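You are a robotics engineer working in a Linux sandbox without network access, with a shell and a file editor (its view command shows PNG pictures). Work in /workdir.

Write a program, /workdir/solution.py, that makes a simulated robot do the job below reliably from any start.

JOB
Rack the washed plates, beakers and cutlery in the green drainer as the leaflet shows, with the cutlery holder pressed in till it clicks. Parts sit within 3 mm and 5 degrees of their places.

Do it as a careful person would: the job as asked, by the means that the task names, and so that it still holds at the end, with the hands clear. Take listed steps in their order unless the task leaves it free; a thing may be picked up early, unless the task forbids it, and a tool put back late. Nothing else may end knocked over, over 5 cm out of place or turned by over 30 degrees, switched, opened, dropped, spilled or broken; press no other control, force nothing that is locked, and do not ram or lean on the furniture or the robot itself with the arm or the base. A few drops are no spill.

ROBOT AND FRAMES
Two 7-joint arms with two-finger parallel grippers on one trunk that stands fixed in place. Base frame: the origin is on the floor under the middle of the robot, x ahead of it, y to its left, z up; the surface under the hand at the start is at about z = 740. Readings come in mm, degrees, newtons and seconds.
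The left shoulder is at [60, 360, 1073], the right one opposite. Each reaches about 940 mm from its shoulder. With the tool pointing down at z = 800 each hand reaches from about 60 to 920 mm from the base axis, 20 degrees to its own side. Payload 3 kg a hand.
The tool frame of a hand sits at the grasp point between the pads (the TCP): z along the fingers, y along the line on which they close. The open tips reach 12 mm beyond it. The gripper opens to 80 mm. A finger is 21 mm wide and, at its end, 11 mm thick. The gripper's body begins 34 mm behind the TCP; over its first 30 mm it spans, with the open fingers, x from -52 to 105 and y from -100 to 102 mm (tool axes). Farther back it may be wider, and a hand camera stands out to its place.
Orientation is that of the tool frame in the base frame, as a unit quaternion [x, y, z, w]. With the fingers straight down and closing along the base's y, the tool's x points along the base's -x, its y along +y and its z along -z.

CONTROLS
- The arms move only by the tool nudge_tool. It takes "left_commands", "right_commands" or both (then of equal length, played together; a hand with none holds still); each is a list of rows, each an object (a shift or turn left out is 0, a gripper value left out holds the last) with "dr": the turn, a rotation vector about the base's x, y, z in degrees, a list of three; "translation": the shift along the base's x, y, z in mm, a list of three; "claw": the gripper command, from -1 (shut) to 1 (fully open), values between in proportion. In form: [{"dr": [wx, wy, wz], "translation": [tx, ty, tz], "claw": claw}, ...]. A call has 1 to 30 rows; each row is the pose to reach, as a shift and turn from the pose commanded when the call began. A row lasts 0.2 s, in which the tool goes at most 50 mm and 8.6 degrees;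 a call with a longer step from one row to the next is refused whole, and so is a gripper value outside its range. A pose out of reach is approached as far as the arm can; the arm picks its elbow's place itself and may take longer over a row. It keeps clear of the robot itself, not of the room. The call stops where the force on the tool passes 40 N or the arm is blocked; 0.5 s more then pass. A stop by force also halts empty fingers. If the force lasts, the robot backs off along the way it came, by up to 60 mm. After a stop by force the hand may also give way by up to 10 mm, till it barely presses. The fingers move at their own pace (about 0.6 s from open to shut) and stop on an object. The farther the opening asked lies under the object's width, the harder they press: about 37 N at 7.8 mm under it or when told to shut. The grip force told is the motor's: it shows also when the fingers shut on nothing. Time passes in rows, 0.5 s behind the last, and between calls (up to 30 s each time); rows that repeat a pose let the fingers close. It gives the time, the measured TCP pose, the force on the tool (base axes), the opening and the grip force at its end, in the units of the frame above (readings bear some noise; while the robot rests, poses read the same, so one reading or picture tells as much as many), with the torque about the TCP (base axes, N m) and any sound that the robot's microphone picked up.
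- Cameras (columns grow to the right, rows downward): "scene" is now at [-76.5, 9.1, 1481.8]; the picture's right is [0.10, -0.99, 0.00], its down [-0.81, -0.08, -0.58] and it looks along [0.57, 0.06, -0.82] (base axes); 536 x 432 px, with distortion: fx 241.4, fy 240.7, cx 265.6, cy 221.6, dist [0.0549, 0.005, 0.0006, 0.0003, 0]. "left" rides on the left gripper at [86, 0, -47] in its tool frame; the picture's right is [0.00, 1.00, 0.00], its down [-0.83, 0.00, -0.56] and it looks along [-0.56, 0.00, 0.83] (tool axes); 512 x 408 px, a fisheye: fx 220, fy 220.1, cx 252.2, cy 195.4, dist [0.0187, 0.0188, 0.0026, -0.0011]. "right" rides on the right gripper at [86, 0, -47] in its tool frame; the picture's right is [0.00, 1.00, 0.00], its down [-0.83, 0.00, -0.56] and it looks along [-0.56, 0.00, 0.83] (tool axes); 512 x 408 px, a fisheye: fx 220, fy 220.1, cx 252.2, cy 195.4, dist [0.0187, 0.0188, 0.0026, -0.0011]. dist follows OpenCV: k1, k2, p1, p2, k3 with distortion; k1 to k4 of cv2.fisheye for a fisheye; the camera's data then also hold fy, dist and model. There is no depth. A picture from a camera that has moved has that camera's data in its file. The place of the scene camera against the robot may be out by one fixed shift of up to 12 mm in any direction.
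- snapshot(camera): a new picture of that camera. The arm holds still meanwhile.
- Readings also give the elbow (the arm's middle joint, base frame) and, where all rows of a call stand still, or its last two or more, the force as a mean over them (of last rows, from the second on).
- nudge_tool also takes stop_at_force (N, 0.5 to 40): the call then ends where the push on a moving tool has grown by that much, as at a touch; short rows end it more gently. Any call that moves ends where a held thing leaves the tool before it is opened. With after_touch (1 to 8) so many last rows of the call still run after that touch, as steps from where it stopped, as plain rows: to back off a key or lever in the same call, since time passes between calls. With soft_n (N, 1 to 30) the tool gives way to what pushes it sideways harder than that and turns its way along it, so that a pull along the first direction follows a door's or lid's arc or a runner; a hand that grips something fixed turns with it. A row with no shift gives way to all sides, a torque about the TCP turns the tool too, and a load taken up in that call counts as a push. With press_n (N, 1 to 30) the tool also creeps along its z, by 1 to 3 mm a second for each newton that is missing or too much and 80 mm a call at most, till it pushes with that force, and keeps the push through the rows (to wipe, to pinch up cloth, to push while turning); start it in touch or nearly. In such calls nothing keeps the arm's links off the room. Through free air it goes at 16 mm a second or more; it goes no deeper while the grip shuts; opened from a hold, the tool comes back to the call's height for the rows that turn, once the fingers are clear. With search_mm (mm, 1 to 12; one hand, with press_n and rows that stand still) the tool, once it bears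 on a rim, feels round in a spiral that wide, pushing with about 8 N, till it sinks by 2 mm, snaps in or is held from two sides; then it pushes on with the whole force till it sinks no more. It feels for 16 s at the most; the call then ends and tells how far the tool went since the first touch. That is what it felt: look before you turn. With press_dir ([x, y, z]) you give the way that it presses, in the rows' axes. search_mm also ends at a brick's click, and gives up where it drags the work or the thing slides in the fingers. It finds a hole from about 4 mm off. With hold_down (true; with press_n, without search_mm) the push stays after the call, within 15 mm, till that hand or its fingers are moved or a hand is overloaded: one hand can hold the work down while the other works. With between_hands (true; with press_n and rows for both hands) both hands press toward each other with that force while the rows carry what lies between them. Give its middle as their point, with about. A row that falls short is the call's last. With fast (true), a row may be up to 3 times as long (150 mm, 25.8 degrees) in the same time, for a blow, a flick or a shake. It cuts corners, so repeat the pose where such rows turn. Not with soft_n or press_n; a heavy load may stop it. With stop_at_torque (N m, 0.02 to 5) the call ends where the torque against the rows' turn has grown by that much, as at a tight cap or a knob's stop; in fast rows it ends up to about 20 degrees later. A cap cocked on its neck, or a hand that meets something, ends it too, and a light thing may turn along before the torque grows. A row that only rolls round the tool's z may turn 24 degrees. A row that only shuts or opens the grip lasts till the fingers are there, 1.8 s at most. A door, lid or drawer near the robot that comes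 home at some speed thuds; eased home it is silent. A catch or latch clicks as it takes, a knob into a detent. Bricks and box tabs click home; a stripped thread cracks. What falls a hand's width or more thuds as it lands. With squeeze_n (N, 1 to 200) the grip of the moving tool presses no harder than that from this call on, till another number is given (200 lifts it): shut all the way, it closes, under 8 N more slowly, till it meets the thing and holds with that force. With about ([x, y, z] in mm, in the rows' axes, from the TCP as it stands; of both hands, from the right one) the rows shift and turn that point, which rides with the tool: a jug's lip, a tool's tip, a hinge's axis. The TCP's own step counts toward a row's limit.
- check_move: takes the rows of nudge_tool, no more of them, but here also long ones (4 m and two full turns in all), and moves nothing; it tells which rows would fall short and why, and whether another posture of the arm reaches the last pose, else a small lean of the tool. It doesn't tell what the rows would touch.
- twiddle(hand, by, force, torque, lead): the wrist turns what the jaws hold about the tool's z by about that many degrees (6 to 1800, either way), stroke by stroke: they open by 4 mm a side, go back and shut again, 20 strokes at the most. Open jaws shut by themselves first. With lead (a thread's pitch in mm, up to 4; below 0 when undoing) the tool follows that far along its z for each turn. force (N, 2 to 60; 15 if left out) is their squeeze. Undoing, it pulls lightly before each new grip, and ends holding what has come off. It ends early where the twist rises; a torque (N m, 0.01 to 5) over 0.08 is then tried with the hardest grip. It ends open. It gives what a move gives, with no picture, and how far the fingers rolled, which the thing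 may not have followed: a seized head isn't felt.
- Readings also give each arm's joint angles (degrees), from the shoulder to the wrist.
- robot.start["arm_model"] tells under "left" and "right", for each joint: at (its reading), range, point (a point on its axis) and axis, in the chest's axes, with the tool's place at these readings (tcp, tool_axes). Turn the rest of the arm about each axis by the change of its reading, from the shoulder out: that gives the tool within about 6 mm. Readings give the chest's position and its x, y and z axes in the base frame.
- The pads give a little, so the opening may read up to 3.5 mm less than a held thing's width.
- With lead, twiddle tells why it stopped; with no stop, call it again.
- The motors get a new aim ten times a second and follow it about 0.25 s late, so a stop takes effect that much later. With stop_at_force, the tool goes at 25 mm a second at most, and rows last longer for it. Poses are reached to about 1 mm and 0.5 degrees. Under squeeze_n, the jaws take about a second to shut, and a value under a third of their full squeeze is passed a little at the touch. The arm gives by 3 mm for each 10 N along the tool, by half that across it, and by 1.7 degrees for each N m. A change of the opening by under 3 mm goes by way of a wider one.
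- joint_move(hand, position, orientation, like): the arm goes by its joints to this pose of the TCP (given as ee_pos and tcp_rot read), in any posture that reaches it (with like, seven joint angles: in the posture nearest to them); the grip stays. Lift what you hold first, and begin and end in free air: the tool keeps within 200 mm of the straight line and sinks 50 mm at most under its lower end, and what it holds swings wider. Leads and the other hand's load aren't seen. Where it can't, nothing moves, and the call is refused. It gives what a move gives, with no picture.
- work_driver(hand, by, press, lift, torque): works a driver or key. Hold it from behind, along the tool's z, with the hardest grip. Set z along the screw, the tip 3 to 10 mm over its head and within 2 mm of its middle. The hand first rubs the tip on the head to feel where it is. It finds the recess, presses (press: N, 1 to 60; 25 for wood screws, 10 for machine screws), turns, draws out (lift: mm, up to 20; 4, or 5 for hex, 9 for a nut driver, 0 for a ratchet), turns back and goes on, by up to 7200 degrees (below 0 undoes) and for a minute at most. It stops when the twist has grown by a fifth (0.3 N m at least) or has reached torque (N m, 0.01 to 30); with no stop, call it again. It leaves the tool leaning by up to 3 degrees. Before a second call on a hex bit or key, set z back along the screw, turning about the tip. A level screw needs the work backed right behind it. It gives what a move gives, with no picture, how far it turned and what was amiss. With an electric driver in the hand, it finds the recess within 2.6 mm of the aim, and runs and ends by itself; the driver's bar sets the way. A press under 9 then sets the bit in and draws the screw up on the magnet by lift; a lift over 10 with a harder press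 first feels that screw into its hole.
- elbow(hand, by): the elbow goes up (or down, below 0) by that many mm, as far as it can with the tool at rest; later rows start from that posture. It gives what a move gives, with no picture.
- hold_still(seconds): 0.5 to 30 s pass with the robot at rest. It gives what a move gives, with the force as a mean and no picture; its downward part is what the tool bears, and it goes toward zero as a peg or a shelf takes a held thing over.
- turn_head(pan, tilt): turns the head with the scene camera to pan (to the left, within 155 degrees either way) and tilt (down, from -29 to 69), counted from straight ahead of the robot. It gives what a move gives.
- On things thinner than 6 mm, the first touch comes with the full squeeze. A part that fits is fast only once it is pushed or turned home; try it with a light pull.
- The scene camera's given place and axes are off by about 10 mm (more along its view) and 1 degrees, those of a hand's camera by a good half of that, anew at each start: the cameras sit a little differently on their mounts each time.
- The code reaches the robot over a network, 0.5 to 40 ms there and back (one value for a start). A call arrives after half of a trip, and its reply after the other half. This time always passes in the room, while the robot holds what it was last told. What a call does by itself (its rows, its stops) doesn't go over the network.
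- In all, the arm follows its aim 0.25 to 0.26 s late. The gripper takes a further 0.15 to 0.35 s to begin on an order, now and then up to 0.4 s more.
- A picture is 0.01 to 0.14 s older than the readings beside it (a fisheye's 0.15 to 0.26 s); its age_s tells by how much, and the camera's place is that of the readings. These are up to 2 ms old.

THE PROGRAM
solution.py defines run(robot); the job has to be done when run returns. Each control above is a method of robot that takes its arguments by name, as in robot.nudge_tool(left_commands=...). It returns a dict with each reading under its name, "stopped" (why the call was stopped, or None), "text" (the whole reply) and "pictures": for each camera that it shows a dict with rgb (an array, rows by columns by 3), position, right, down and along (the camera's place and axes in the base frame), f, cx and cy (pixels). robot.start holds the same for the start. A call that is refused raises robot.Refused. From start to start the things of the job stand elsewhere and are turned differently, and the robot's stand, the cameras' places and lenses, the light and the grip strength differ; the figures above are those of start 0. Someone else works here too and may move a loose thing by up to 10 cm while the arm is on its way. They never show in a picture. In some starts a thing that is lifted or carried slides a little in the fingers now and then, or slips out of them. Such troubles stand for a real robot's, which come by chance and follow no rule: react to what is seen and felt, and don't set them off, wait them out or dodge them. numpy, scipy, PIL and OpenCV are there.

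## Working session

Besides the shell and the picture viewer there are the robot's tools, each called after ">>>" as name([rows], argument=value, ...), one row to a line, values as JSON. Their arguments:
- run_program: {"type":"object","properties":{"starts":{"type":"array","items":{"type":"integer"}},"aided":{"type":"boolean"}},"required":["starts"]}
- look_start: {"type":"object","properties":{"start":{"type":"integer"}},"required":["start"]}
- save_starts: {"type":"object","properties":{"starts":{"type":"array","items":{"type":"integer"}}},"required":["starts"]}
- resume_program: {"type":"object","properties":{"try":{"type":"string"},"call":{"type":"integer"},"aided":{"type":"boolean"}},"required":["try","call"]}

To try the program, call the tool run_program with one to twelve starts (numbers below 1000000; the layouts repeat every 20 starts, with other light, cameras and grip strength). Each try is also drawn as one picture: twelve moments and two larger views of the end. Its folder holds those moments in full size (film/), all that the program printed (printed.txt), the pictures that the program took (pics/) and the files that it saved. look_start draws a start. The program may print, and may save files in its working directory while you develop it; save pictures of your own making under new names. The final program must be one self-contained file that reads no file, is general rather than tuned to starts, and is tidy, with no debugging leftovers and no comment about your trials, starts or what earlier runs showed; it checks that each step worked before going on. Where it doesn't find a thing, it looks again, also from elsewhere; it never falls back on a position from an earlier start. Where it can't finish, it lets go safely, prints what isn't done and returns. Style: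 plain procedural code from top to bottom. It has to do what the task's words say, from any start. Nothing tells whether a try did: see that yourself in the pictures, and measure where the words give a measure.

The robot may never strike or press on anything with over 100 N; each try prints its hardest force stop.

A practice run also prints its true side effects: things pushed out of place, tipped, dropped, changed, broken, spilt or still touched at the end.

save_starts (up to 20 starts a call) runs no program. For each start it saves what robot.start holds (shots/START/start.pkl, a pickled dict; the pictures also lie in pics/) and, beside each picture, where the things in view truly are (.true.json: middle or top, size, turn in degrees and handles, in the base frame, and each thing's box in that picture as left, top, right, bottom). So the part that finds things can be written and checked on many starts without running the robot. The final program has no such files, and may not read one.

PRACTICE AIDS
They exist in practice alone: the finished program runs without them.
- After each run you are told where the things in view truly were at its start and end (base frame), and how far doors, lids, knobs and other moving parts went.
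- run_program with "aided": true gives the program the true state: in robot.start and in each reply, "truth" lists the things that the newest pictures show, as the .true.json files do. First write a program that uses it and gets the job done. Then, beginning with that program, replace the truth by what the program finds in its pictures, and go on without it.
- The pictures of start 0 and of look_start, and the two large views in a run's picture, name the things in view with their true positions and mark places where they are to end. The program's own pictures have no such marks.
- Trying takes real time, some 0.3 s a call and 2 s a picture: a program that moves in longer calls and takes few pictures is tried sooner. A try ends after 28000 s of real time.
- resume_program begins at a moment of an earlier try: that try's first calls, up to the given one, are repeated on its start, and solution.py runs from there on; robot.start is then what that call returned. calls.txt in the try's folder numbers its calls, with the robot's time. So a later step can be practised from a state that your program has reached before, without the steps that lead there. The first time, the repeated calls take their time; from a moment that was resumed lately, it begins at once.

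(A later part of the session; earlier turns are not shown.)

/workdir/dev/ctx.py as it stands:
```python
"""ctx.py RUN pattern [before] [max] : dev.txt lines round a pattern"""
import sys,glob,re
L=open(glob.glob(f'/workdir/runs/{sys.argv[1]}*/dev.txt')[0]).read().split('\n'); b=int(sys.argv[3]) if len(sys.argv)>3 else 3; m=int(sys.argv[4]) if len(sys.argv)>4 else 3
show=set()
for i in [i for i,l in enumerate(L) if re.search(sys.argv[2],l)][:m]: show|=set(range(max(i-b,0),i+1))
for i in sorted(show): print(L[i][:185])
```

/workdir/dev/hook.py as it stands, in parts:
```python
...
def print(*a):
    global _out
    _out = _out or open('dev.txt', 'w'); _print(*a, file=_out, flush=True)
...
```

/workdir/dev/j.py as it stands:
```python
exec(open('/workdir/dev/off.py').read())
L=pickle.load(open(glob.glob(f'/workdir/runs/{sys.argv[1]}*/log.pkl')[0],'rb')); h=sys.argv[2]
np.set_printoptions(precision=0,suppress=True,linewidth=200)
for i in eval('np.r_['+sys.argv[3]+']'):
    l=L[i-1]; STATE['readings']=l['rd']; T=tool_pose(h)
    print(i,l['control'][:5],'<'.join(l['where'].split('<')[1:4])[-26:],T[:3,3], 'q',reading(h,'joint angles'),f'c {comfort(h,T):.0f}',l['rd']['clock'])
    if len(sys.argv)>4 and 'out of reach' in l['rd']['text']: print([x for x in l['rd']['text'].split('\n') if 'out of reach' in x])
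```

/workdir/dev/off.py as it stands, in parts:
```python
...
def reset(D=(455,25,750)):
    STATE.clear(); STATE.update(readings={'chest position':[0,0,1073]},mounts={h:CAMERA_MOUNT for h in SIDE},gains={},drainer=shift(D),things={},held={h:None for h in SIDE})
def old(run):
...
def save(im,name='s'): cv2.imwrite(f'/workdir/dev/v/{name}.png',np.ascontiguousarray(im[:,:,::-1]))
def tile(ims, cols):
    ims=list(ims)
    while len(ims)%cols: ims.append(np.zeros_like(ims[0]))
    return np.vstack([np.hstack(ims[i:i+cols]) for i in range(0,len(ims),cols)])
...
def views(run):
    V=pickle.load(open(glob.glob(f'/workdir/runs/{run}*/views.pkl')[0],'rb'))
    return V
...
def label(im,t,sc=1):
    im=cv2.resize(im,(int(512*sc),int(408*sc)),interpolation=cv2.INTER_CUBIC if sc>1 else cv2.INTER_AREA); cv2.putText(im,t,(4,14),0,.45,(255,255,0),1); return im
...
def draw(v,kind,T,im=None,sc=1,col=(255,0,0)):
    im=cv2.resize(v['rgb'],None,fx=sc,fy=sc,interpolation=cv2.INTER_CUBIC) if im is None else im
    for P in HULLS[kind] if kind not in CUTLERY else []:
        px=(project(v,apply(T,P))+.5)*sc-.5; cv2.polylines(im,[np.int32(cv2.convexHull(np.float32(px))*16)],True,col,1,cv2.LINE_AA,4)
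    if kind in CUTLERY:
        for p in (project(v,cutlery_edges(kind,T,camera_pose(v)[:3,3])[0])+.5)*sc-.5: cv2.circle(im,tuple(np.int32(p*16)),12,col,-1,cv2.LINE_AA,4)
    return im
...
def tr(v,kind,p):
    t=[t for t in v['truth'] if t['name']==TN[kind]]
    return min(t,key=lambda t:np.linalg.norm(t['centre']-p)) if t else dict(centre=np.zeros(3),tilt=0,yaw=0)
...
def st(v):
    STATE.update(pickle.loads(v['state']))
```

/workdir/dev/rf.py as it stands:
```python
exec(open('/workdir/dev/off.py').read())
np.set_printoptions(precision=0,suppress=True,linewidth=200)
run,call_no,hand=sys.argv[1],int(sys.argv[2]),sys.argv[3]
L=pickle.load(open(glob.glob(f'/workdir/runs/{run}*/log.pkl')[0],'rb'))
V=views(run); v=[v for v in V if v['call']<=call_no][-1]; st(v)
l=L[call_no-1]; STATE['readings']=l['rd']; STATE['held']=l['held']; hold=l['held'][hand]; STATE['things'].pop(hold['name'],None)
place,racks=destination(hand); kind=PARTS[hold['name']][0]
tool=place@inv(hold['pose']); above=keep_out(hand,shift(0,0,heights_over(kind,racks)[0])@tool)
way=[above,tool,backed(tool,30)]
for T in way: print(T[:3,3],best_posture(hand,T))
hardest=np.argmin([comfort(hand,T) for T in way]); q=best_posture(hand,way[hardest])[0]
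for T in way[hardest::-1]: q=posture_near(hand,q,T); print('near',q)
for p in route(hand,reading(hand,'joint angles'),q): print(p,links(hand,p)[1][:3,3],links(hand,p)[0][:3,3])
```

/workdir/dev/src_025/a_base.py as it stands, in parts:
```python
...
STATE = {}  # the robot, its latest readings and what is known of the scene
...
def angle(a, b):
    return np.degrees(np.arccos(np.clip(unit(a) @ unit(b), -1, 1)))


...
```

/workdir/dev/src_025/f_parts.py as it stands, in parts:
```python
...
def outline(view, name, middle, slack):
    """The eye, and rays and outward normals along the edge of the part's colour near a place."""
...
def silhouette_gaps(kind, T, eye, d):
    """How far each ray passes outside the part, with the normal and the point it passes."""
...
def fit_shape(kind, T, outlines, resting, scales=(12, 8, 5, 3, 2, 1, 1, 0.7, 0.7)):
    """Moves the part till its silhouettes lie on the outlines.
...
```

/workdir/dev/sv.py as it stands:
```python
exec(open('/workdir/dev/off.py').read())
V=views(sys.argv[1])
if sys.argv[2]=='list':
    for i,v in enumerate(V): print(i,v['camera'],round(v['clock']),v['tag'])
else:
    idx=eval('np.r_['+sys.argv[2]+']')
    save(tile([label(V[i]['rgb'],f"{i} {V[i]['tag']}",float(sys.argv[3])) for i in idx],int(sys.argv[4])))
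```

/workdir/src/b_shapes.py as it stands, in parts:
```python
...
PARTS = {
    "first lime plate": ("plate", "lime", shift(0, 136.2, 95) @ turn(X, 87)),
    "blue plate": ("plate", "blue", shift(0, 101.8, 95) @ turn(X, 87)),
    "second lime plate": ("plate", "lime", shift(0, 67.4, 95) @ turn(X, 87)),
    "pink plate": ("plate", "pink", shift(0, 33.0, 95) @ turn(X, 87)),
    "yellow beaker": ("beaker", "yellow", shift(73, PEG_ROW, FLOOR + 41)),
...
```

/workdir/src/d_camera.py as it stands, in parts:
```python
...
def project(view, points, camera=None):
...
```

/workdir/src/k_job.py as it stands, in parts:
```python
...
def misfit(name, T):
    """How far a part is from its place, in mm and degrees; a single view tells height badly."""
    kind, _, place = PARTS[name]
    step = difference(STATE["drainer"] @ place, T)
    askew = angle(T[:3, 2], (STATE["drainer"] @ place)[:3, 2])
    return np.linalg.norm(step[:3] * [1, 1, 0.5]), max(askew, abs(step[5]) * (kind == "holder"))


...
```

```bash
cd /workdir && cat dev/lg.py; python dev/j.py 030_start148 right 574:584,652:661; python dev/lg.py 030_start148 right 579:584,657:661
```

```text
import sys,glob,pickle,numpy as np
from scipy.spatial.transform import Rotation as R
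np.set_printoptions(precision=1,suppress=True,linewidth=170)
L=pickle.load(open(glob.glob(f'/workdir/runs/{sys.argv[1]}*/log.pkl')[0],'rb')); h=sys.argv[2]
for i in eval('np.r_['+sys.argv[3]+']'):
    l=L[i-1]; r=l['rd']; z=R.from_quat(r[h+'_tcp_rot']).as_matrix()[:,2]
    print(i,'<'.join(l['where'].split('<')[:3])[-30:],f"t{r['clock']:.0f}",np.array(r[h+'_ee_pos']),f"lean{np.degrees(np.arccos(-z[2])):.0f} F",np.array(r[h+'_force']),'w',r[h+'_grip_width'],r[h+'_grip_force'],(r.get('stopped') or '')[8:40])
574 joint travel<approach<take [ 373. -156.  898.] q [ 23.  -8.   6. 156.  24.  40. -80.] c 96 777.6
575 joint travel<approach<take [ 390. -195.  881.] q [  -7.   -8.   30.  161.   66.   33. -127.] c 64 779.4
576 joint travel<approach<take [ 390. -195.  820.] q [  -6.    7.   30.  157.   77.   23. -141.] c 90 780.6
577 nudge follow<travel<approach [ 390. -196.  821.] q [  -6.    6.   30.  158.   77.   23. -141.] c 90 781.5
578 check approach<take<rack [ 390. -196.  821.] q [  -6.    6.   30.  158.   77.   23. -141.] c 90 781.5
579 snaps snap<approach<take [ 390. -196.  821.] q [  -6.    6.   30.  158.   77.   23. -141.] c 90 781.5
580 nudge follow<take<rack [ 390. -182.  794.] q [  -9.   15.   35.  154.   83.   17. -147.] c 109 785.4
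581 nudge follow<settle<take [ 389. -181.  794.] q [  -9.   15.   36.  154.   85.   17. -149.] c 107 786.3
582 nudge follow<take<rack [ 390. -168.  766.] q [  -7.   23.   35.  149.   93.   12. -158.] c 132 788.5
583 nudge et_opening<recover<attempt [ 390. -168.  766.] q [  -7.   23.   35.  149.   93.   12. -158.] c 132 789.6
652 snaps snap<look<find [ 305. -173.  894.] q [ 20.  -8.  10. 156.  22.  58.  21.] c 94 900.5
653 nudge set_opening<approach<take [ 305. -173.  894.] q [ 20.  -8.  10. 156.  22.  58.  21.] c 94 905.9
654 joint travel<approach<take [ 304. -174.  940.] q [ 20. -16.   9. 155.  21.  66.  23.] c 101 907.7
655 joint travel<approach<take [ 374. -221.  880.] q [ -38.  -20.   59.  164.   75.   45. -134.] c 43 912.1
656 joint travel<approach<take [ 364. -222.  823.] q [ -41.    3.   63.  163.   79.   24. -144.] c 59 913.5
657 nudge follow<travel<approach [ 364. -221.  823.] q [ -41.    3.   63.  163.   79.   24. -144.] c 59 914.4
658 check approach<take<rack [ 364. -221.  823.] q [ -41.    3.   63.  163.   79.   24. -144.] c 59 914.4
659 snaps snap<approach<take [ 364. -221.  823.] q [ -41.    3.   63.  163.   79.   24. -144.] c 59 914.4
660 nudge follow<take<rack [ 270. -220.  796.] q [ -35.    2.   67.  171.  108.   23. -165.] c 12 920.9
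579 snap<snap<approach t782 [ 389.7 -195.5  820.7] lean28 F [0.8 0.2 0. ] w 20.3 0.0 
580 send<follow<take t785 [ 390.4 -181.5  794.5] lean28 F [ 0.  -0.3 -1. ] w 20.3 0.1 
581 send<follow<settle t786 [ 389.1 -181.4  793.6] lean28 F [-0.2 -0.7 -0.3] w 20.3 0.1 
582 send<follow<take t788 [ 389.6 -168.   765.6] lean28 F [-0.7  0.5  0.8] w 20.6 0.5 in row 8 (right hand): the force
583 send<set_opening<recover t790 [ 389.6 -168.1  765.6] lean28 F [-0.4  0.2  0.5] w 26.1 0.0 
657 send<follow<travel t914 [ 363.9 -221.4  823.1] lean28 F [-0.3 -0.2 -0.2] w 20.0 0.1 
658 travel<approach<take t914 [ 363.9 -221.4  823.1] lean28 F [-0.3 -0.2 -0.2] w 20.0 0.1 
659 snap<snap<approach t914 [ 363.9 -221.4  823.1] lean28 F [-0.3 -0.2 -0.2] w 20.0 0.1 
660 send<follow<take t921 [ 270.4 -220.3  796.2] lean28 F [ 0.6 -0.1 -0.8] w 20.0 0.0 
```

```bash
cd /workdir && sed -n '/== yellow/,/== cutlery/p' runs/030_start158/dev.txt | grep -v "not shown" | cut -c1-175 | head -50; python dev/ctx.py 030_start158 "second lime plate: " 3 1
```

```text
== yellow beaker call 225 t 332
   grasp right at [676.7  57.6 788.1] tilt 55/1 q [ 35.  51.  -3.  89. -57.  18. -96.] cost 57 comfort 94 1.6s
   >> 251 joint_move stopped (right hand): the force on the tool passed its limit at 40 N 
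yellow beaker: stopped (right hand): the force on the tool passed its limit at 40 N (the readings are from after the stop); the commanded pose is now the measured one
   >> 254 joint_move stopped (right hand): the force on the tool passed its limit at 40 N 
yellow beaker: stopped (right hand): the force on the tool passed its limit at 40 N (the readings are from after the stop); the commanded pose is now the measured one
   >> 257 joint_move stopped (right hand): the force on the tool passed its limit at 40 N 
yellow beaker: stopped (right hand): the force on the tool passed its limit at 40 N (the readings are from after the stop); the commanded pose is now the measured one
== yellow beaker call 269 t 402
   grasp right at [677.1  58.2 787.8] tilt 56/2 q [ 37.  51.  -6.  89. -53.  16. -99.] cost 57 comfort 95 3.1s
   >> 293 joint_move stopped (right hand): the force on the tool passed its limit at 44 N 
yellow beaker: stopped (right hand): the force on the tool passed its limit at 44 N (the readings are from after the stop); the commanded pose is now the measured one
   >> 296 joint_move stopped (right hand): the force on the tool passed its limit at 63 N 
yellow beaker: stopped (right hand): the force on the tool passed its limit at 63 N (the readings are from after the stop); the commanded pose is now the measured one
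   >> 299 joint_move stopped (right hand): the force on the tool passed its limit at 40 N 
yellow beaker: stopped (right hand): the force on the tool passed its limit at 40 N (the readings are from after the stop); the commanded pose is now the measured one
== yellow beaker call 310 t 467
   grasp right at [666.7  57.1 782.7] tilt 69/-1 q [ 36.  52.  -2.  87. -25.  26.  57.] cost 57 comfort 89 16.8s
   hand: shift [-0.3  0.2  0.4] turn 1.2 w 48.8 err [ 0.  -0.7  1.7] tilt 93.0/92
yellow beaker: it does not go down
   hand: shift [-0.  -0.   0.1] turn 0.1 w 48.8 err [ 0.4 -0.3  1.1] tilt 94.2/93
yellow beaker: it does not go down
   hand: shift [ 0.1 -0.  -0.1] turn 0.2 w 48.8 err [-0.3 -0.4  1.6] tilt 93.9/93
yellow beaker: it does not go down
== purple beaker call 374 t 589
   grasp right at [ 685.4 -232.2  782. ] tilt 1/169 q [ 11.  36.   1. 107.  -1.  36. -33.] cost 0 comfort 148 0.3s
   hand: shift [0.1 0.3 0.1] turn 0.1 w 47.1 err [ 0.  -0.   0.7] tilt 0.3/0
== orange beaker call 405 t 629
   grasp right at [ 584.6 -403.2  781.9] tilt 0/117 q [ -7.  23.   2. 132.  -2.  26. -33.] cost 0 comfort 148 0.4s
   hand: shift [-0.3 -1.1 -0.5] turn 1.0 w 46.7 err [-0.2  0.1  1.3] tilt 1.3/0
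== yellow beaker call 438 t 672
   grasp right at [663.7  55.6 786.8] tilt 79/3 q [ 35.  52.  -1.  85. -10.  34.  39.] cost 53 comfort 82 18.1s
   hand: shift [-1.6  0.4  3.6] turn 10.3 w 50.5 err [-0.8  0.2  2. ] tilt 83.9/83
== yellow beaker call 468 t 747
   grasp right at [ 575.  -177.2  775.7] tilt 93/120 q [ 49.  33. -24. 127. -14.  22. 102.] cost 52 comfort 33 19.1s
   hand: shift [-0.1 -0.3 -1. ] turn 0.8 w 48.9 err [-1.4  0.8 -0.9] tilt 0.5/0
== yellow beaker call 503 t 812
   grasp right at [ 574.9 -176.3  792. ] tilt 1/131 q [ 18.  24.   2. 128.  -3.  28. -39.] cost 0 comfort 148 0.5s
   hand: shift [-0.4 -0.1 -1.1] turn 1.2 w 46.4 err [-0.   0.4  1.1] tilt 1.2/1
== cutlery holder call 549 t 875
   hand: shift [-1.9 -0.3  1.3] turn 1.6 w 4.7 err [ 1.1 -0.6 -0.9] tilt 88.5/87
== second lime plate call 100 t 145
   grasp right at [365.1 344.7 763.1] tilt 1/78 q [ 74.  58.  -2.  75. -11.  46.  -9.] cost 0 comfort 54 0.4s
second lime plate: joint_move was refused: it found no way there; nothing moved
```

```bash
cd /workdir && python dev/j.py 030_start158 right 244:256,330:348; python dev/lg.py 030_start158 right 251,293,296,336:342; python dev/sv.py 030_start158 list | sed -n '38,50p'; ls runs/030_start158/film; python dev/rf.py 030_start158 248 right
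```

```text
244 nudge set_opening<take<rack [695.  60. 803.] q [ 36.  51.  -4.  89. -62.  18. -90.] c 94 358.6
245 nudge follow<take<rack [696.  58. 873.] q [ 33.  43.   0.  93. -58.  22. -97.] c 110 360.6
246 joint travel<bring_over<put [696.  58. 941.] q [  30.   36.    5.   95.  -53.   26. -104.] c 119 362.5
247 joint travel<bring_over<put [621. -96. 912.] q [ 19.  24.   6. 111.   1.  46. -60.] c 148 364.6
248 joint travel<bring_over<put [ 520. -102.  958.] q [  9.  12.   6. 126.  56.  66. -17.] c 145 366.9
249 joint travel<bring_over<put [ 531. -100.  947.] q [  4.  16.   6. 133.  90.  72.  -0.] c 111 368.4
250 joint travel<bring_over<put [ 573. -152.  930.] q [ -2.  19.   8. 141. 124.  76.  16.] c 105 369.9
251 joint travel<bring_over<put [ 575. -148.  880.] q [ -1.  27.   7. 138. 124.  78.  11.] c 98 371.1
252 nudge follow<recover<attempt [ 574. -149.  959.] q [ -2.  14.   9. 142. 124.  75.  18.] c 104 373.2
253 joint travel<bring_over<put [ 573. -152.  931.] q [ -2.  19.   8. 141. 123.  76.  15.] c 105 375.3
254 joint travel<bring_over<put [ 575. -149.  880.] q [ -0.  27.   6. 138. 124.  78.  11.] c 99 376.5
255 nudge follow<recover<attempt [ 575. -149.  960.] q [ -0.  14.   7. 142. 123.  75.  19.] c 106 378.6
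330 nudge follow<travel<bring_over [ 554. -184.  816.] q [  14.   22.    5.  135.   -6.   20. -176.] c 78 519.0
331 check bring_over<put<attempt [ 554. -184.  816.] q [  14.   22.    5.  135.   -6.   20. -176.] c 78 519.0
332 snaps re_in_hand<measure_in_hand [ 554. -184.  816.] q [  14.   22.    5.  135.   -6.   20. -176.] c 78 519.0
333 nudge follow<put<attempt [ 553. -183.  795.] q [  15.   25.    4.  134.   -7.   16. -173.] c 87 524.6
334 nudge follow<settle<put [ 554. -182.  794.] q [  15.   25.    4.  134.   -7.   16. -173.] c 87 525.5
335 nudge follow<settle<put [ 554. -183.  794.] q [  16.   25.    3.  134.   -7.   16. -173.] c 96 526.5
336 nudge follow<settle<put [ 554. -183.  794.] q [  15.   25.    4.  134.   -7.   16. -174.] c 87 527.4
337 nudge follow<settle<put [ 554. -184.  794.] q [  15.   25.    4.  134.   -7.   16. -174.] c 87 528.3
338 nudge follow<put<attempt [ 556. -184.  794.] q [  16.   25.    3.  134.   -8.   16. -173.] c 96 529.4
339 nudge follow<recover<attempt [ 554. -184.  874.] q [  12.   14.    7.  136.   -5.   26. -176.] c 78 531.5
340 joint travel<bring_over<put [ 554. -185.  891.] q [  12.   11.    8.  136.   -4.   28. -176.] c 78 537.2
341 joint travel<bring_over<put [ 552. -183.  892.] q [  12.   11.    8.  136.   -3.   28. -177.] c 78 538.0
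342 joint travel<bring_over<put [ 553. -183.  816.] q [  10.   22.    8.  135.   -9.   19. -172.] c 87 539.2
343 nudge follow<travel<bring_over [ 553. -183.  816.] q [  10.   22.    9.  135.  -10.   19. -173.] c 87 540.1
344 check bring_over<put<attempt [ 553. -183.  816.] q [  10.   22.    9.  135.  -10.   19. -173.] c 87 540.1
345 snaps re_in_hand<measure_in_hand [ 553. -183.  816.] q [  10.   22.    9.  135.  -10.   19. -173.] c 87 540.1
346 nudge follow<put<attempt [ 554. -184.  795.] q [  11.   25.    7.  134.  -11.   17. -170.] c 87 545.6
347 nudge follow<settle<put [ 554. -184.  795.] q [  12.   25.    7.  134.  -12.   16. -170.] c 87 546.5
251 ange_posture<travel<bring_over t371 [ 574.9 -148.3  879.6] lean89 F [-1.   0.4  2. ] w 48.5 41.1 (right hand): the force on the t
293 ange_posture<travel<bring_over t437 [ 579.4 -151.6  876.6] lean88 F [-0.3 -0.8 -1.1] w 48.3 40.6 (right hand): the force on the t
296 ange_posture<travel<bring_over t442 [ 577.2 -147.6  870.1] lean85 F [0.1 3.9 3. ] w 48.3 41.1 (right hand): the force on the t
336 send<follow<settle t527 [ 554.1 -183.2  793.8] lean5 F [-3.6  4.1 22.9] w 48.8 41.3 
337 send<follow<settle t528 [ 554.1 -184.4  793.9] lean5 F [-2.6  3.  26.5] w 48.8 40.6 
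338 send<follow<put t529 [ 555.6 -184.1  794.1] lean5 F [1.  0.5 5.2] w 48.8 40.7 in row 3 (right hand): the force
339 send<follow<recover t532 [ 554.2 -184.2  873.7] lean5 F [ 1.1  0.  -0.8] w 48.8 40.7 
340 ange_posture<travel<bring_over t537 [ 554.1 -184.6  891.2] lean5 F [ 0.2  0.1 -0.5] w 48.8 40.6 
341 ange_posture<travel<bring_over t538 [ 552.5 -182.8  892.2] lean5 F [ 1.  -1.   0.2] w 48.8 41.1 
37 right 474 yellow beaker look<find
38 right 496 yellow beaker approach<take
39 right 519 yellow beaker measure_in_hand<measure_in_hand
40 right 540 yellow beaker measure_in_hand<measure_in_hand
41 right 560 yellow beaker measure_in_hand<measure_in_hand
42 right 593 purple beaker look<find
43 right 599 purple beaker approach<take
44 right 614 purple beaker measure_in_hand<measure_in_hand
45 right 629 purple beaker look<sits_right
46 right 632 orange beaker look<find
47 right 637 orange beaker approach<take
48 right 654 orange beaker measure_in_hand<measure_in_hand
49 right 672 orange beaker look<sits_right
00_0s.png
01_34s.png
02_83s.png
03_122s.png
04_194s.png
05_270s.png
06_415s.png
07_578s.png
08_736s.png
09_862s.png
10_1066s.png
11_1162s.png
[ 574. -151.  855.] (array([  0.,  32.,   5., 136., 123.,  81.,   9.]), np.float64(104.27191579715384))
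[ 574. -151.  815.] (array([ -0.,  39.,   5., 132., 123.,  83.,   6.]), np.float64(105.38768025248535))
[ 559. -177.  815.] (array([  1.,  38.,   0., 135., 121.,  86.,   6.]), np.float64(111.69689378709344))
near [  0.  32.   5. 136. 123.  81.   9.]
[  5.  15.   6. 133.  90.  71.  -1.] [531. -99. 947.] [ 486. -282. 1070.]
[  0.  19.   6. 141. 124.  77.  16.] [ 574. -151.  930.] [ 449. -319. 1015.]
[  0.  32.   5. 136. 123.  81.   9.] [ 574. -151.  855.] [ 458. -324.  942.]
```

```bash
cd /workdir && python - <<'E'
exec(open('dev/off.py').read())
V=views('030_start158'); v=V[39]; st(v)
for n,(k,T) in STATE['things'].items(): print(n,T[:3,3])
print(STATE['last seen'])
for t in v['truth']: print(t['name'],t['centre'],t.get('tilt'))
ims=[label(V[i]['rgb'],str(i),1.1) for i in (0,38,39)]+[label(cv2.imread('runs/030_start158/film/06_415s.png')[:,:,::-1].copy(),'415',1.1)]
save(tile(ims,2))
E
```

```text
left pedestal [  60.   360.  1072.9]
right pedestal [  60.  -360.  1072.9]
drainer [455.    74.79 750.88]
leaflet [696.13  86.67 740.88]
far spoon [ 382.61 -129.15  760.87]
near spoon [ 439.62 -129.16  760.86]
ladle [ 319.56 -130.01  771.83]
first lime plate [453.38 210.89 845.08]
blue plate [454.35 176.48 844.9 ]
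second lime plate [455.33 144.47 845.21]
pink plate [455.14 110.09 845.69]
{'first lime plate': array([453.38, 210.89, 845.08]), 'blue plate': array([454.35, 176.48, 844.9 ]), 'second lime plate': array([455.33, 144.47, 845.21]), 'pink plate': array([455.14, 110.09, 845.69]), 'yellow beaker': array([666.02,  57.25, 783.08]), 'purple beaker': array([ 665.26, -211.99,  775.88]), 'orange beaker': array([ 564.74, -381.31,  775.88]), 'cutlery holder': array([ 559.99, -276.21,  775.88]), 'far spoon': array([ 382.92, -204.15,  760.86]), 'near spoon': array([ 439.99, -204.15,  760.86]), 'ladle': array([ 319.47, -222.51,  771.82])}
small plate [455.0, 143.0, 846.0] 86
small plate [455.0, 177.0, 846.0] 86
small plate [455.0, 211.0, 844.0] 86
small plate [455.0, 109.0, 846.0] 86
beaker [585.0, -403.0, 781.0] 0
beaker [686.0, -232.0, 781.0] 0
beaker [576.0, -176.0, 815.0] 92
rice spoon [440.0, -205.0, 755.0] 90
rice spoon [383.0, -205.0, 755.0] 90
small ladle [320.0, -223.0, 761.0] 90
cutlery holder [565.0, -291.0, 788.0] 0
dish drainer [455.0, 75.0, 794.0] 0
long draining board [455.0, 140.0, 754.0] 0
drainer leaflet [793.0, 84.0, 873.0] 0
```

View /workdir/dev/v/s.png

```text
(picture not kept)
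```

```bash
cd /workdir && cat src/h_find.py
```

```text
# ---------------------------------------------------------------- finding a part

def middle_of(kind, T):
    return apply(T, CUTLERY[kind][0] / 2 * Z) if kind in CUTLERY else T[:3, 3]


def remember(name, T):
    STATE["things"][name] = (PARTS[name][0], T)
    STATE["last seen"][name] = middle_of(PARTS[name][0], T)


def refit(name, T, views, held=False):
    """Fits a part to the views, from a pose close by; gives its pose and the worst view's share."""
    kind = PARTS[name][0]
    if kind in CUTLERY and held:
        return fit_cutlery(kind, T, views, views[0]["tool"], SWINGING, (12, 8, 5, 3))
    if kind in CUTLERY:
        return fit_lying(kind, T, views)
    seen, share = fit_shape(kind, T, [outline(view, name, T[:3, 3], 20) for view in views], not held)
    return seen if kind == "holder" else frame(seen[:3, 3], seen[:3, 2], T[:3, 0]), share


def recognise(name, view, near):
    """A coloured part's pose if the view shows it close to a place, else None."""
    for place in sorted(sightings(view, name), key=lambda p: np.linalg.norm(p - near))[:2]:
        if np.linalg.norm(place - near) < 220:
            T, share = fit_part(name, view, place)
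            if share > 0.5 and abs(sinkage(PARTS[name][0], T)[0] + 40) < 50:
                return T
    return None


def note_cutlery(view, near):
    """Brings the poses of the cutlery that lies round a place up to date."""
    pieces = [piece[1:] for piece in spot_cutlery(view, near) if piece[0] > 0.33]
    for kind in CUTLERY:
        names = [name for name in PARTS if PARTS[name][0] == kind and name not in STATE["racked"]]
        poses = [T for k, T in pieces if k == kind][:len(names)]
        poses.sort(key=lambda T: np.linalg.norm(middle_of(kind, T) - near))
        for name in names:
            STATE["things"].pop(name, None)
        for name, T in zip(names, poses):
            remember(name, T)


def note_neighbours(view, near, without=None):
    """Brings the poses of the loose coloured parts round a place up to date."""
    for name, (kind, colour, _) in PARTS.items():
        if not colour or name == without or name in STATE["racked"]:
            continue
        if name in STATE["things"]:
            old = STATE["things"][name][1]
            if np.linalg.norm(old[:2, 3] - near[:2]) > 330:
                continue
            T, share = refit(name, old, [view])
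            if share > 0.5 and np.linalg.norm(T[:3, 3] - old[:3, 3]) < 8:
                continue
        T = recognise(name, view, near)
        if T is not None:
            remember(name, T)


def nearer_hand(place):
    return "left" if apply(inv(STATE["drainer"]), place)[1] > 10 else "right"


def places_to_look(name):
    """Where the part was seen last, where the head sees it, and then all over the table."""
    if name in STATE["last seen"]:
        yield STATE["last seen"][name]
    if PARTS[name][1]:
        for hand in SIDE:
            park(hand)
        yield from sightings(snap("scene"), name)[:2]
    sweep = [(-60, -290), (0, -60), (110, -290), (0, -470), (210, -430), (220, -130), (0, 130),
             (0, 330), (0, 520), (200, 420)]
    for x, y in sweep[::-1] if PARTS[name][0] == "plate" else sweep:
        yield apply(STATE["drainer"], [x, y, 20])


def find(name):
    """Looks at the part from close by and notes it and its neighbours. Gives the view."""
    kind = PARTS[name][0]
    STATE["things"].pop(name, None)
    for place in places_to_look(name):
        hand = nearer_hand(place)
        for _ in range(3):
            heading = bearing(place - shoulder(hand)) + (0, 50, -50)[STATE["tries"][name] % 3]
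            view = look(hand, place, heading, *((85, 210) if kind in CUTLERY else (75, 230)))
            if kind in CUTLERY:
                note_cutlery(view, place)
            elif (T := recognise(name, view, place)) is not None:
                remember(name, T)
            if name not in STATE["things"]:
                break
            if np.linalg.norm((STATE["last seen"][name] - place)[:2]) < 90:
                note_neighbours(view, STATE["last seen"][name], name)
                return view
            place = STATE["last seen"][name]
            del STATE["things"][name]
    raise RuntimeError("it was not found")
```

```bash
cd /workdir && cat src/f_parts.py && grep -n -B5 "no longer in its place" runs/030_start1{48,53}/dev.txt | cut -c1-120 | head -30
```

```text
# ---------------------------------------------------------------- seeing coloured parts

def twins(name):
    """The poses of the other known parts that look like this one."""
    return [T for other, (_, T) in STATE["things"].items()
            if other != name and PARTS.get(other, ())[:2] == PARTS[name][:2]]


def patches(view, name):
    """The contours of the patches that have the part's colour, its known twin left out."""
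    kind, colour, _ = PARTS[name]
    mask = cv2.morphologyEx(np.uint8(colour_mask(view, colour)), cv2.MORPH_CLOSE,
                            np.ones((3, 3), np.uint8))
    mask[cover(view, [apply(T, piece) for T in twins(name) for piece in HULLS[kind]])] = 0
    contours = cv2.findContours(mask, cv2.RETR_EXTERNAL, cv2.CHAIN_APPROX_NONE)[0]
    return [contour[:, 0] for contour in contours if len(contour) > 16]


def sightings(view, name):
    """Places on the table where a patch of the part's colour is big enough; biggest first."""
    found = []
    for contour in patches(view, name):
        flat = on_level(view, contour, STATE["drainer"][2, 3] + 25)
        moments = cv2.moments(flat[:, :2].astype(np.float32))
        if 1000 < moments["m00"] < 50000:
            place = np.r_[moments["m10"], moments["m01"], 0] / moments["m00"] + flat[0, 2] * Z
            local = apply(inv(STATE["drainer"]), place)
            if -300 < local[0] < 450 and -680 < local[1] < 750:
                found.append((moments["m00"], place))
    return [place for _, place in sorted(found, key=lambda item: -item[0])]


def outline(view, name, middle, slack):
    """The eye, and rays and outward normals along the edge of the part's colour near a place."""
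    eye = camera_pose(view)[:3, 3]
    radius = np.linalg.norm(SHAPES[PARTS[name][0]], axis=1).max() + slack
    points, normals = [np.zeros((0, 2))], [np.zeros((0, 2))]
    close = [c for c in patches(view, name)
             if np.linalg.norm(np.cross(rays(view, c), middle - eye), axis=1).min() < radius]
    for contour in close:
        if cv2.contourArea(contour) > 0.12 * max(map(cv2.contourArea, close)):
            along = gaussian_filter1d(contour.astype(float), 2.5, axis=0, order=1, mode="wrap")
            points.append(contour)
            normals.append(unit(along)[:, ::-1] * [-1, 1])
    points, normals = np.vstack(points), np.vstack(normals)
    keep = np.flatnonzero(np.linalg.norm(np.cross(rays(view, points), middle - eye), axis=1) < radius)
    keep = keep[::len(keep) // 200 + 1]
    pixels, scores = find_edges(view, view["rgb"], points[keep] + 0.5 * normals[keep],
                                normals[keep], 2, colour_step)
    for other, (kind, T) in STATE["things"].items():
        if other != name and other in PARTS and kind not in CUTLERY and len(pixels):
            scores *= np.abs(silhouette_gaps(kind, T, eye, rays(view, pixels))[0] - 1) > 3
    pixels, normals = pixels[scores > 2], normals[keep][scores > 2]
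    d = rays(view, pixels)
    edge = np.cross(d, rays(view, pixels + normals[:, ::-1] * [1, -1]))
    outward = unit(edge * np.sign((edge * (rays(view, pixels + normals) - d)).sum(1))[:, None])
    return eye, d, outward


def silhouette_gaps(kind, T, eye, d):
    """How far each ray passes outside the part, with the normal and the point it passes."""
    sight = frame(eye, T[:3, 3] - eye, [0.36, 0.48, 0.8])
    seen = d @ sight[:3, :3]
    seen = seen[:, :2] / np.maximum(seen[:, 2:], 0.05)
    options = []
    for piece in HULLS[kind]:
        points = apply(inv(sight) @ T, piece)
        flat = points[:, :2] / np.maximum(points[:, 2:], 5)
        ends = cv2.convexHull(flat.astype(np.float32), returnPoints=False)[:, 0]
        ends = np.column_stack([ends, np.roll(ends, -1)])
        start, run = flat[ends[:, 0]], flat[ends[:, 1]] - flat[ends[:, 0]]
        out = unit(run)[:, ::-1] * [1, -1]
        k = (seen @ out.T - (start * out).sum(1)).argmax(1)
        share = np.clip(((seen - start[k]) * run[k]).sum(1) / ((run[k] ** 2).sum(1) + 1e-12), 0, 1)
        contact = points[ends[k, 0]] + (points[ends[k, 1]] - points[ends[k, 0]]) * share[:, None]
        normal = unit(np.column_stack([out[k], -(start[k] * out[k]).sum(1)])) @ sight[:3, :3].T
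        gap = (normal * d).sum(1) * np.linalg.norm(contact, axis=1)
        options.append(np.column_stack([gap, normal, apply(sight, contact)]))
    options = np.array(options)
    best = options[options[..., 0].argmin(0), np.arange(len(d))]
    return best[:, 0], best[:, 1:4], best[:, 4:]


def improve(T, gaps, normals, points, weights, stiffness, anchor):
    """The pose after the small move that best closes gaps along the normals at points of it.

    A spring of that stiffness draws it toward the anchor.
    """
    J = np.column_stack([normals, np.cross(points - T[:3, 3], normals) * np.pi / 180])
    return moved(T, np.linalg.solve(J.T @ (J * weights[:, None]) + stiffness * np.eye(6),
                                    J.T @ (gaps * weights) + stiffness * difference(T, anchor)))


def sinkage(kind, T):
    """How far the part's lowest point lies under the board or table, and that point."""
    points = apply(T, SHAPES[kind])
    depths = ground(points) - points[:, 2]
    return depths.max(), points[depths.argmax()]


def fit_shape(kind, T, outlines, resting, scales=(12, 8, 5, 3, 2, 1, 1, 0.7, 0.7)):
    """Moves the part till its silhouettes lie on the outlines.

    Gives its pose and the share that fits of the outline that fits worst.
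    """
    if min(len(d) for _, d, _ in outlines) < 15:
        return T, 0
    start, outward = T, np.vstack([normals for _, _, normals in outlines])
    for scale in scales:
        terms = [silhouette_gaps(kind, T, eye, d) for eye, d, _ in outlines]
        gaps, normals, points = map(np.concatenate, zip(*terms))
        weights = ((normals * outward).sum(1) > 0.6) / (1 + (gaps / scale) ** 2) ** 1.5
        if resting:
            depth, lowest = sinkage(kind, T)
            gaps, normals, points = np.r_[gaps, depth], np.r_[normals, [Z]], np.r_[points, [lowest]]
            weights = np.r_[weights, 8 / (1 + (depth / (3 * scale)) ** 2)]
        T = improve(T, gaps, normals, points, weights, *((0.05, T) if resting else (0.2, start)))
    return T, min(np.mean(np.exp(-0.5 * (silhouette_gaps(kind, T, eye, d)[0] / 1.2) ** 2))
                  for eye, d, _ in outlines)


def guesses(kind, place):
    """The ways in which a part may rest at a place."""
    tilts = {"plate": {0: 360, 180: 360, 35: 90, 80: 60}, "holder": {0: 30, 90: 30},
             "beaker": {0: 360, 180: 360, 50: 60, 94: 45}}[kind]
    poses = [shift(place) @ turn(Z, yaw) @ turn(X, tilt) for tilt, spacing in tilts.items()
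             for yaw in range(0, 180 if (kind, tilt) == ("holder", 0) else 360, spacing)]
    return [shift(0, 0, sinkage(kind, T)[0]) @ T for T in poses]


def unlikeliness(kind, T):
    """A handicap for poses that hover, sink in or stand higher than they need to."""
    height = T[2, 3] - ground(T[:3, 3])
    return np.clip(abs(sinkage(kind, T)[0]) - 3, 0, 20) / 100 + min(height, 30) / 300


def fit_part(name, view, place):
    """The best pose of a coloured part near a place, and how well the view bears it out."""
    kind, _, own_place = PARTS[name]
    eye, d, outward = outline(view, name, place, 25)
    fits = [fit_shape(kind, T, [(eye, d[::3], outward[::3])], True)
            for T in guesses(kind, place) + [STATE["drainer"] @ own_place]]
    T = min(fits, key=lambda fit: unlikeliness(kind, fit[0]) - fit[1])[0]
    return fit_shape(kind, T, [outline(view, name, T[:3, 3], 8)], True)
runs/030_start148/dev.txt-35-   hand: shift [-0.3 -0.6 -0.6] turn 1.0 w 47.9 err [ 0.7 -0.5  0.6] tilt 1.1/0
runs/030_start148/dev.txt-36-   -- not shown in place: pink plate 55
runs/030_start148/dev.txt-37-   -- not shown in place: pink plate 56
runs/030_start148/dev.txt-38-   -- not shown in place: pink plate 57
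runs/030_start148/dev.txt-39-   -- not shown in place: pink plate 58
runs/030_start148/dev.txt:40:pink plate: it is no longer in its place
--
runs/030_start153/dev.txt-60-   hand: shift [-0.6  1.1 -0.6] turn 1.3 w 46.6 err [-0.3 -0.1  1.3] tilt 1.4/1
runs/030_start153/dev.txt-61-   -- not shown in place: purple beaker 57
runs/030_start153/dev.txt-62-   -- not shown in place: purple beaker 58
runs/030_start153/dev.txt-63-   -- not shown in place: purple beaker 59
runs/030_start153/dev.txt-64-   -- not shown in place: purple beaker 60
runs/030_start153/dev.txt:65:purple beaker: it is no longer in its place
--
runs/030_start153/dev.txt-75-   -- not shown in place: pink plate 62
runs/030_start153/dev.txt-76-   -- not shown in place: pink plate 62
runs/030_start153/dev.txt-77-   -- not shown in place: pink plate 63
runs/030_start153/dev.txt-78-   -- not shown in place: pink plate 64
runs/030_start153/dev.txt-79-   -- not shown in place: pink plate 65
runs/030_start153/dev.txt:80:pink plate: it is no longer in its place
--
runs/030_start153/dev.txt-114-   hand: shift [-0.1 -1.2  0.3] turn 1.0 w 46.3 err [-0.5  0.1  1.5] tilt 1.0/0
runs/030_start153/dev.txt-115-   -- not shown in place: yellow beaker 84
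runs/030_start153/dev.txt-116-   -- not shown in place: yellow beaker 85
runs/030_start153/dev.txt-117-   -- not shown in place: yellow beaker 86
runs/030_start153/dev.txt-118-   -- not shown in place: yellow beaker 87
runs/030_start153/dev.txt:119:yellow beaker: it is no longer in its place
```

```bash
cd /workdir && cat > dev/sp.py <<'E'
"""sp.py RUN name idx : numbers behind shows_in_place"""
exec(open('/workdir/dev/off.py').read())
V=views(sys.argv[1]); ims=[]
for name,i in eval(sys.argv[2]):
    v=V[i]; st(v); STATE['readings']={'chest position':[0,0,1073]}; kind,_,place=PARTS[name]; place=STATE['drainer']@place
    eye,d,outward=outline(v,name,place[:3,3],10)
    T,share=fit_shape(kind,place,[(eye,d,outward)],True,(3,2,1,1,.7,.7)); t=tr(v,kind,place[:3,3])
    print(name,i,len(d),f'share {share:.2f}',np.array(misfit(name,T)),'out',len(d) and round(np.mean(silhouette_gaps(kind,T,eye,d)[0]>2.5),2),'fit',T[:3,3]-place[:3,3],'true',t['centre']-place[:3,3],t['tilt'],round(angle(T[:3,2],Z),1))
    im=draw(v,kind,T,sc=2)
    if len(d):
        for p in project(v,eye+d*200): cv2.circle(im,tuple(np.int32((p+.5)*2)),1,(255,255,255),-1)
    c=np.int32(project(v,place[:3,3][None])[0]*2); im=np.pad(im,((250,250),(250,250),(0,0)))[c[1]+50:c[1]+450,c[0]+50:c[0]+450].copy(); cv2.putText(im,str(i),(4,14),0,.5,(255,255,0),1); ims.append(im)
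save(tile(ims,4))
E
python dev/sp.py 030_start153 "[('pink plate',i) for i in (62,63,64,65)]+[('purple beaker',i) for i in (58,59)]+[('yellow beaker',i) for i in (85,86)]"; cp dev/v/s.png dev/v/a.png; python dev/sp.py 030_start148 "[('pink plate',i) for i in (55,56,57,58)]"; python -c "
import cv2,numpy as np
cv2.imwrite('/workdir/dev/v/s.png',np.vstack([cv2.imread('/workdir/dev/v/a.png'),cv2.imread('/workdir/dev/v/s.png')]))"
```

```text
pink plate 62 103 share 0.51 [13.33  6.39] out 0.0 fit [ 0.95 13.29  0.47] true [ 0.06  1.35 -0.64] 86 93.4
pink plate 63 65 share 0.87 [6.78 6.52] out 0.02 fit [ 2.08 -6.31 -2.67] true [ 0.06  1.35 -0.64] 86 80.8
pink plate 64 58 share 0.31 [3.34 1.46] out 0.0 fit [ 3.05  1.35 -0.35] true [ 0.06  1.35 -0.64] 86 88.2
pink plate 65 67 share 0.85 [3.18 3.97] out 0.03 fit [-1.04 -2.86 -1.83] true [ 0.06  1.35 -0.64] 86 83.1
purple beaker 58 146 share 0.94 [3.69 0.48] out 0.0 fit [ 3.68 -0.29  0.23] true [ 3.04 -0.65 -1.64] 0 0.5
purple beaker 59 163 share 0.85 [3.89 0.61] out 0.0 fit [ 3.88 -0.23  0.16] true [ 3.04 -0.65 -1.64] 0 0.6
yellow beaker 85 183 share 0.97 [3.36 0.38] out 0.0 fit [3.36 0.13 0.02] true [ 3.04  0.33 -1.64] 0 0.4
yellow beaker 86 184 share 0.99 [3.16 0.27] out 0.0 fit [ 3.07  0.74 -0.02] true [ 3.04  0.33 -1.64] 0 0.3
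pink plate 55 61 share 0.38 [2.96 3.22] out 0.0 fit [-0.94  2.69 -1.58] true [0.47 1.35 0.91] 86 83.8
pink plate 56 57 share 0.82 [6.38 6.22] out 0.02 fit [-3.47 -5.22 -2.36] true [0.47 1.35 0.91] 86 81.6
pink plate 57 87 share 0.37 [1.67 0.61] out 0.0 fit [-1.09  1.21 -0.78] true [0.47 1.35 0.91] 86 86.6
pink plate 58 61 share 0.81 [3.1  4.12] out 0.03 fit [-1.18 -2.71 -1.89] true [0.47 1.35 0.91] 86 83.0
```

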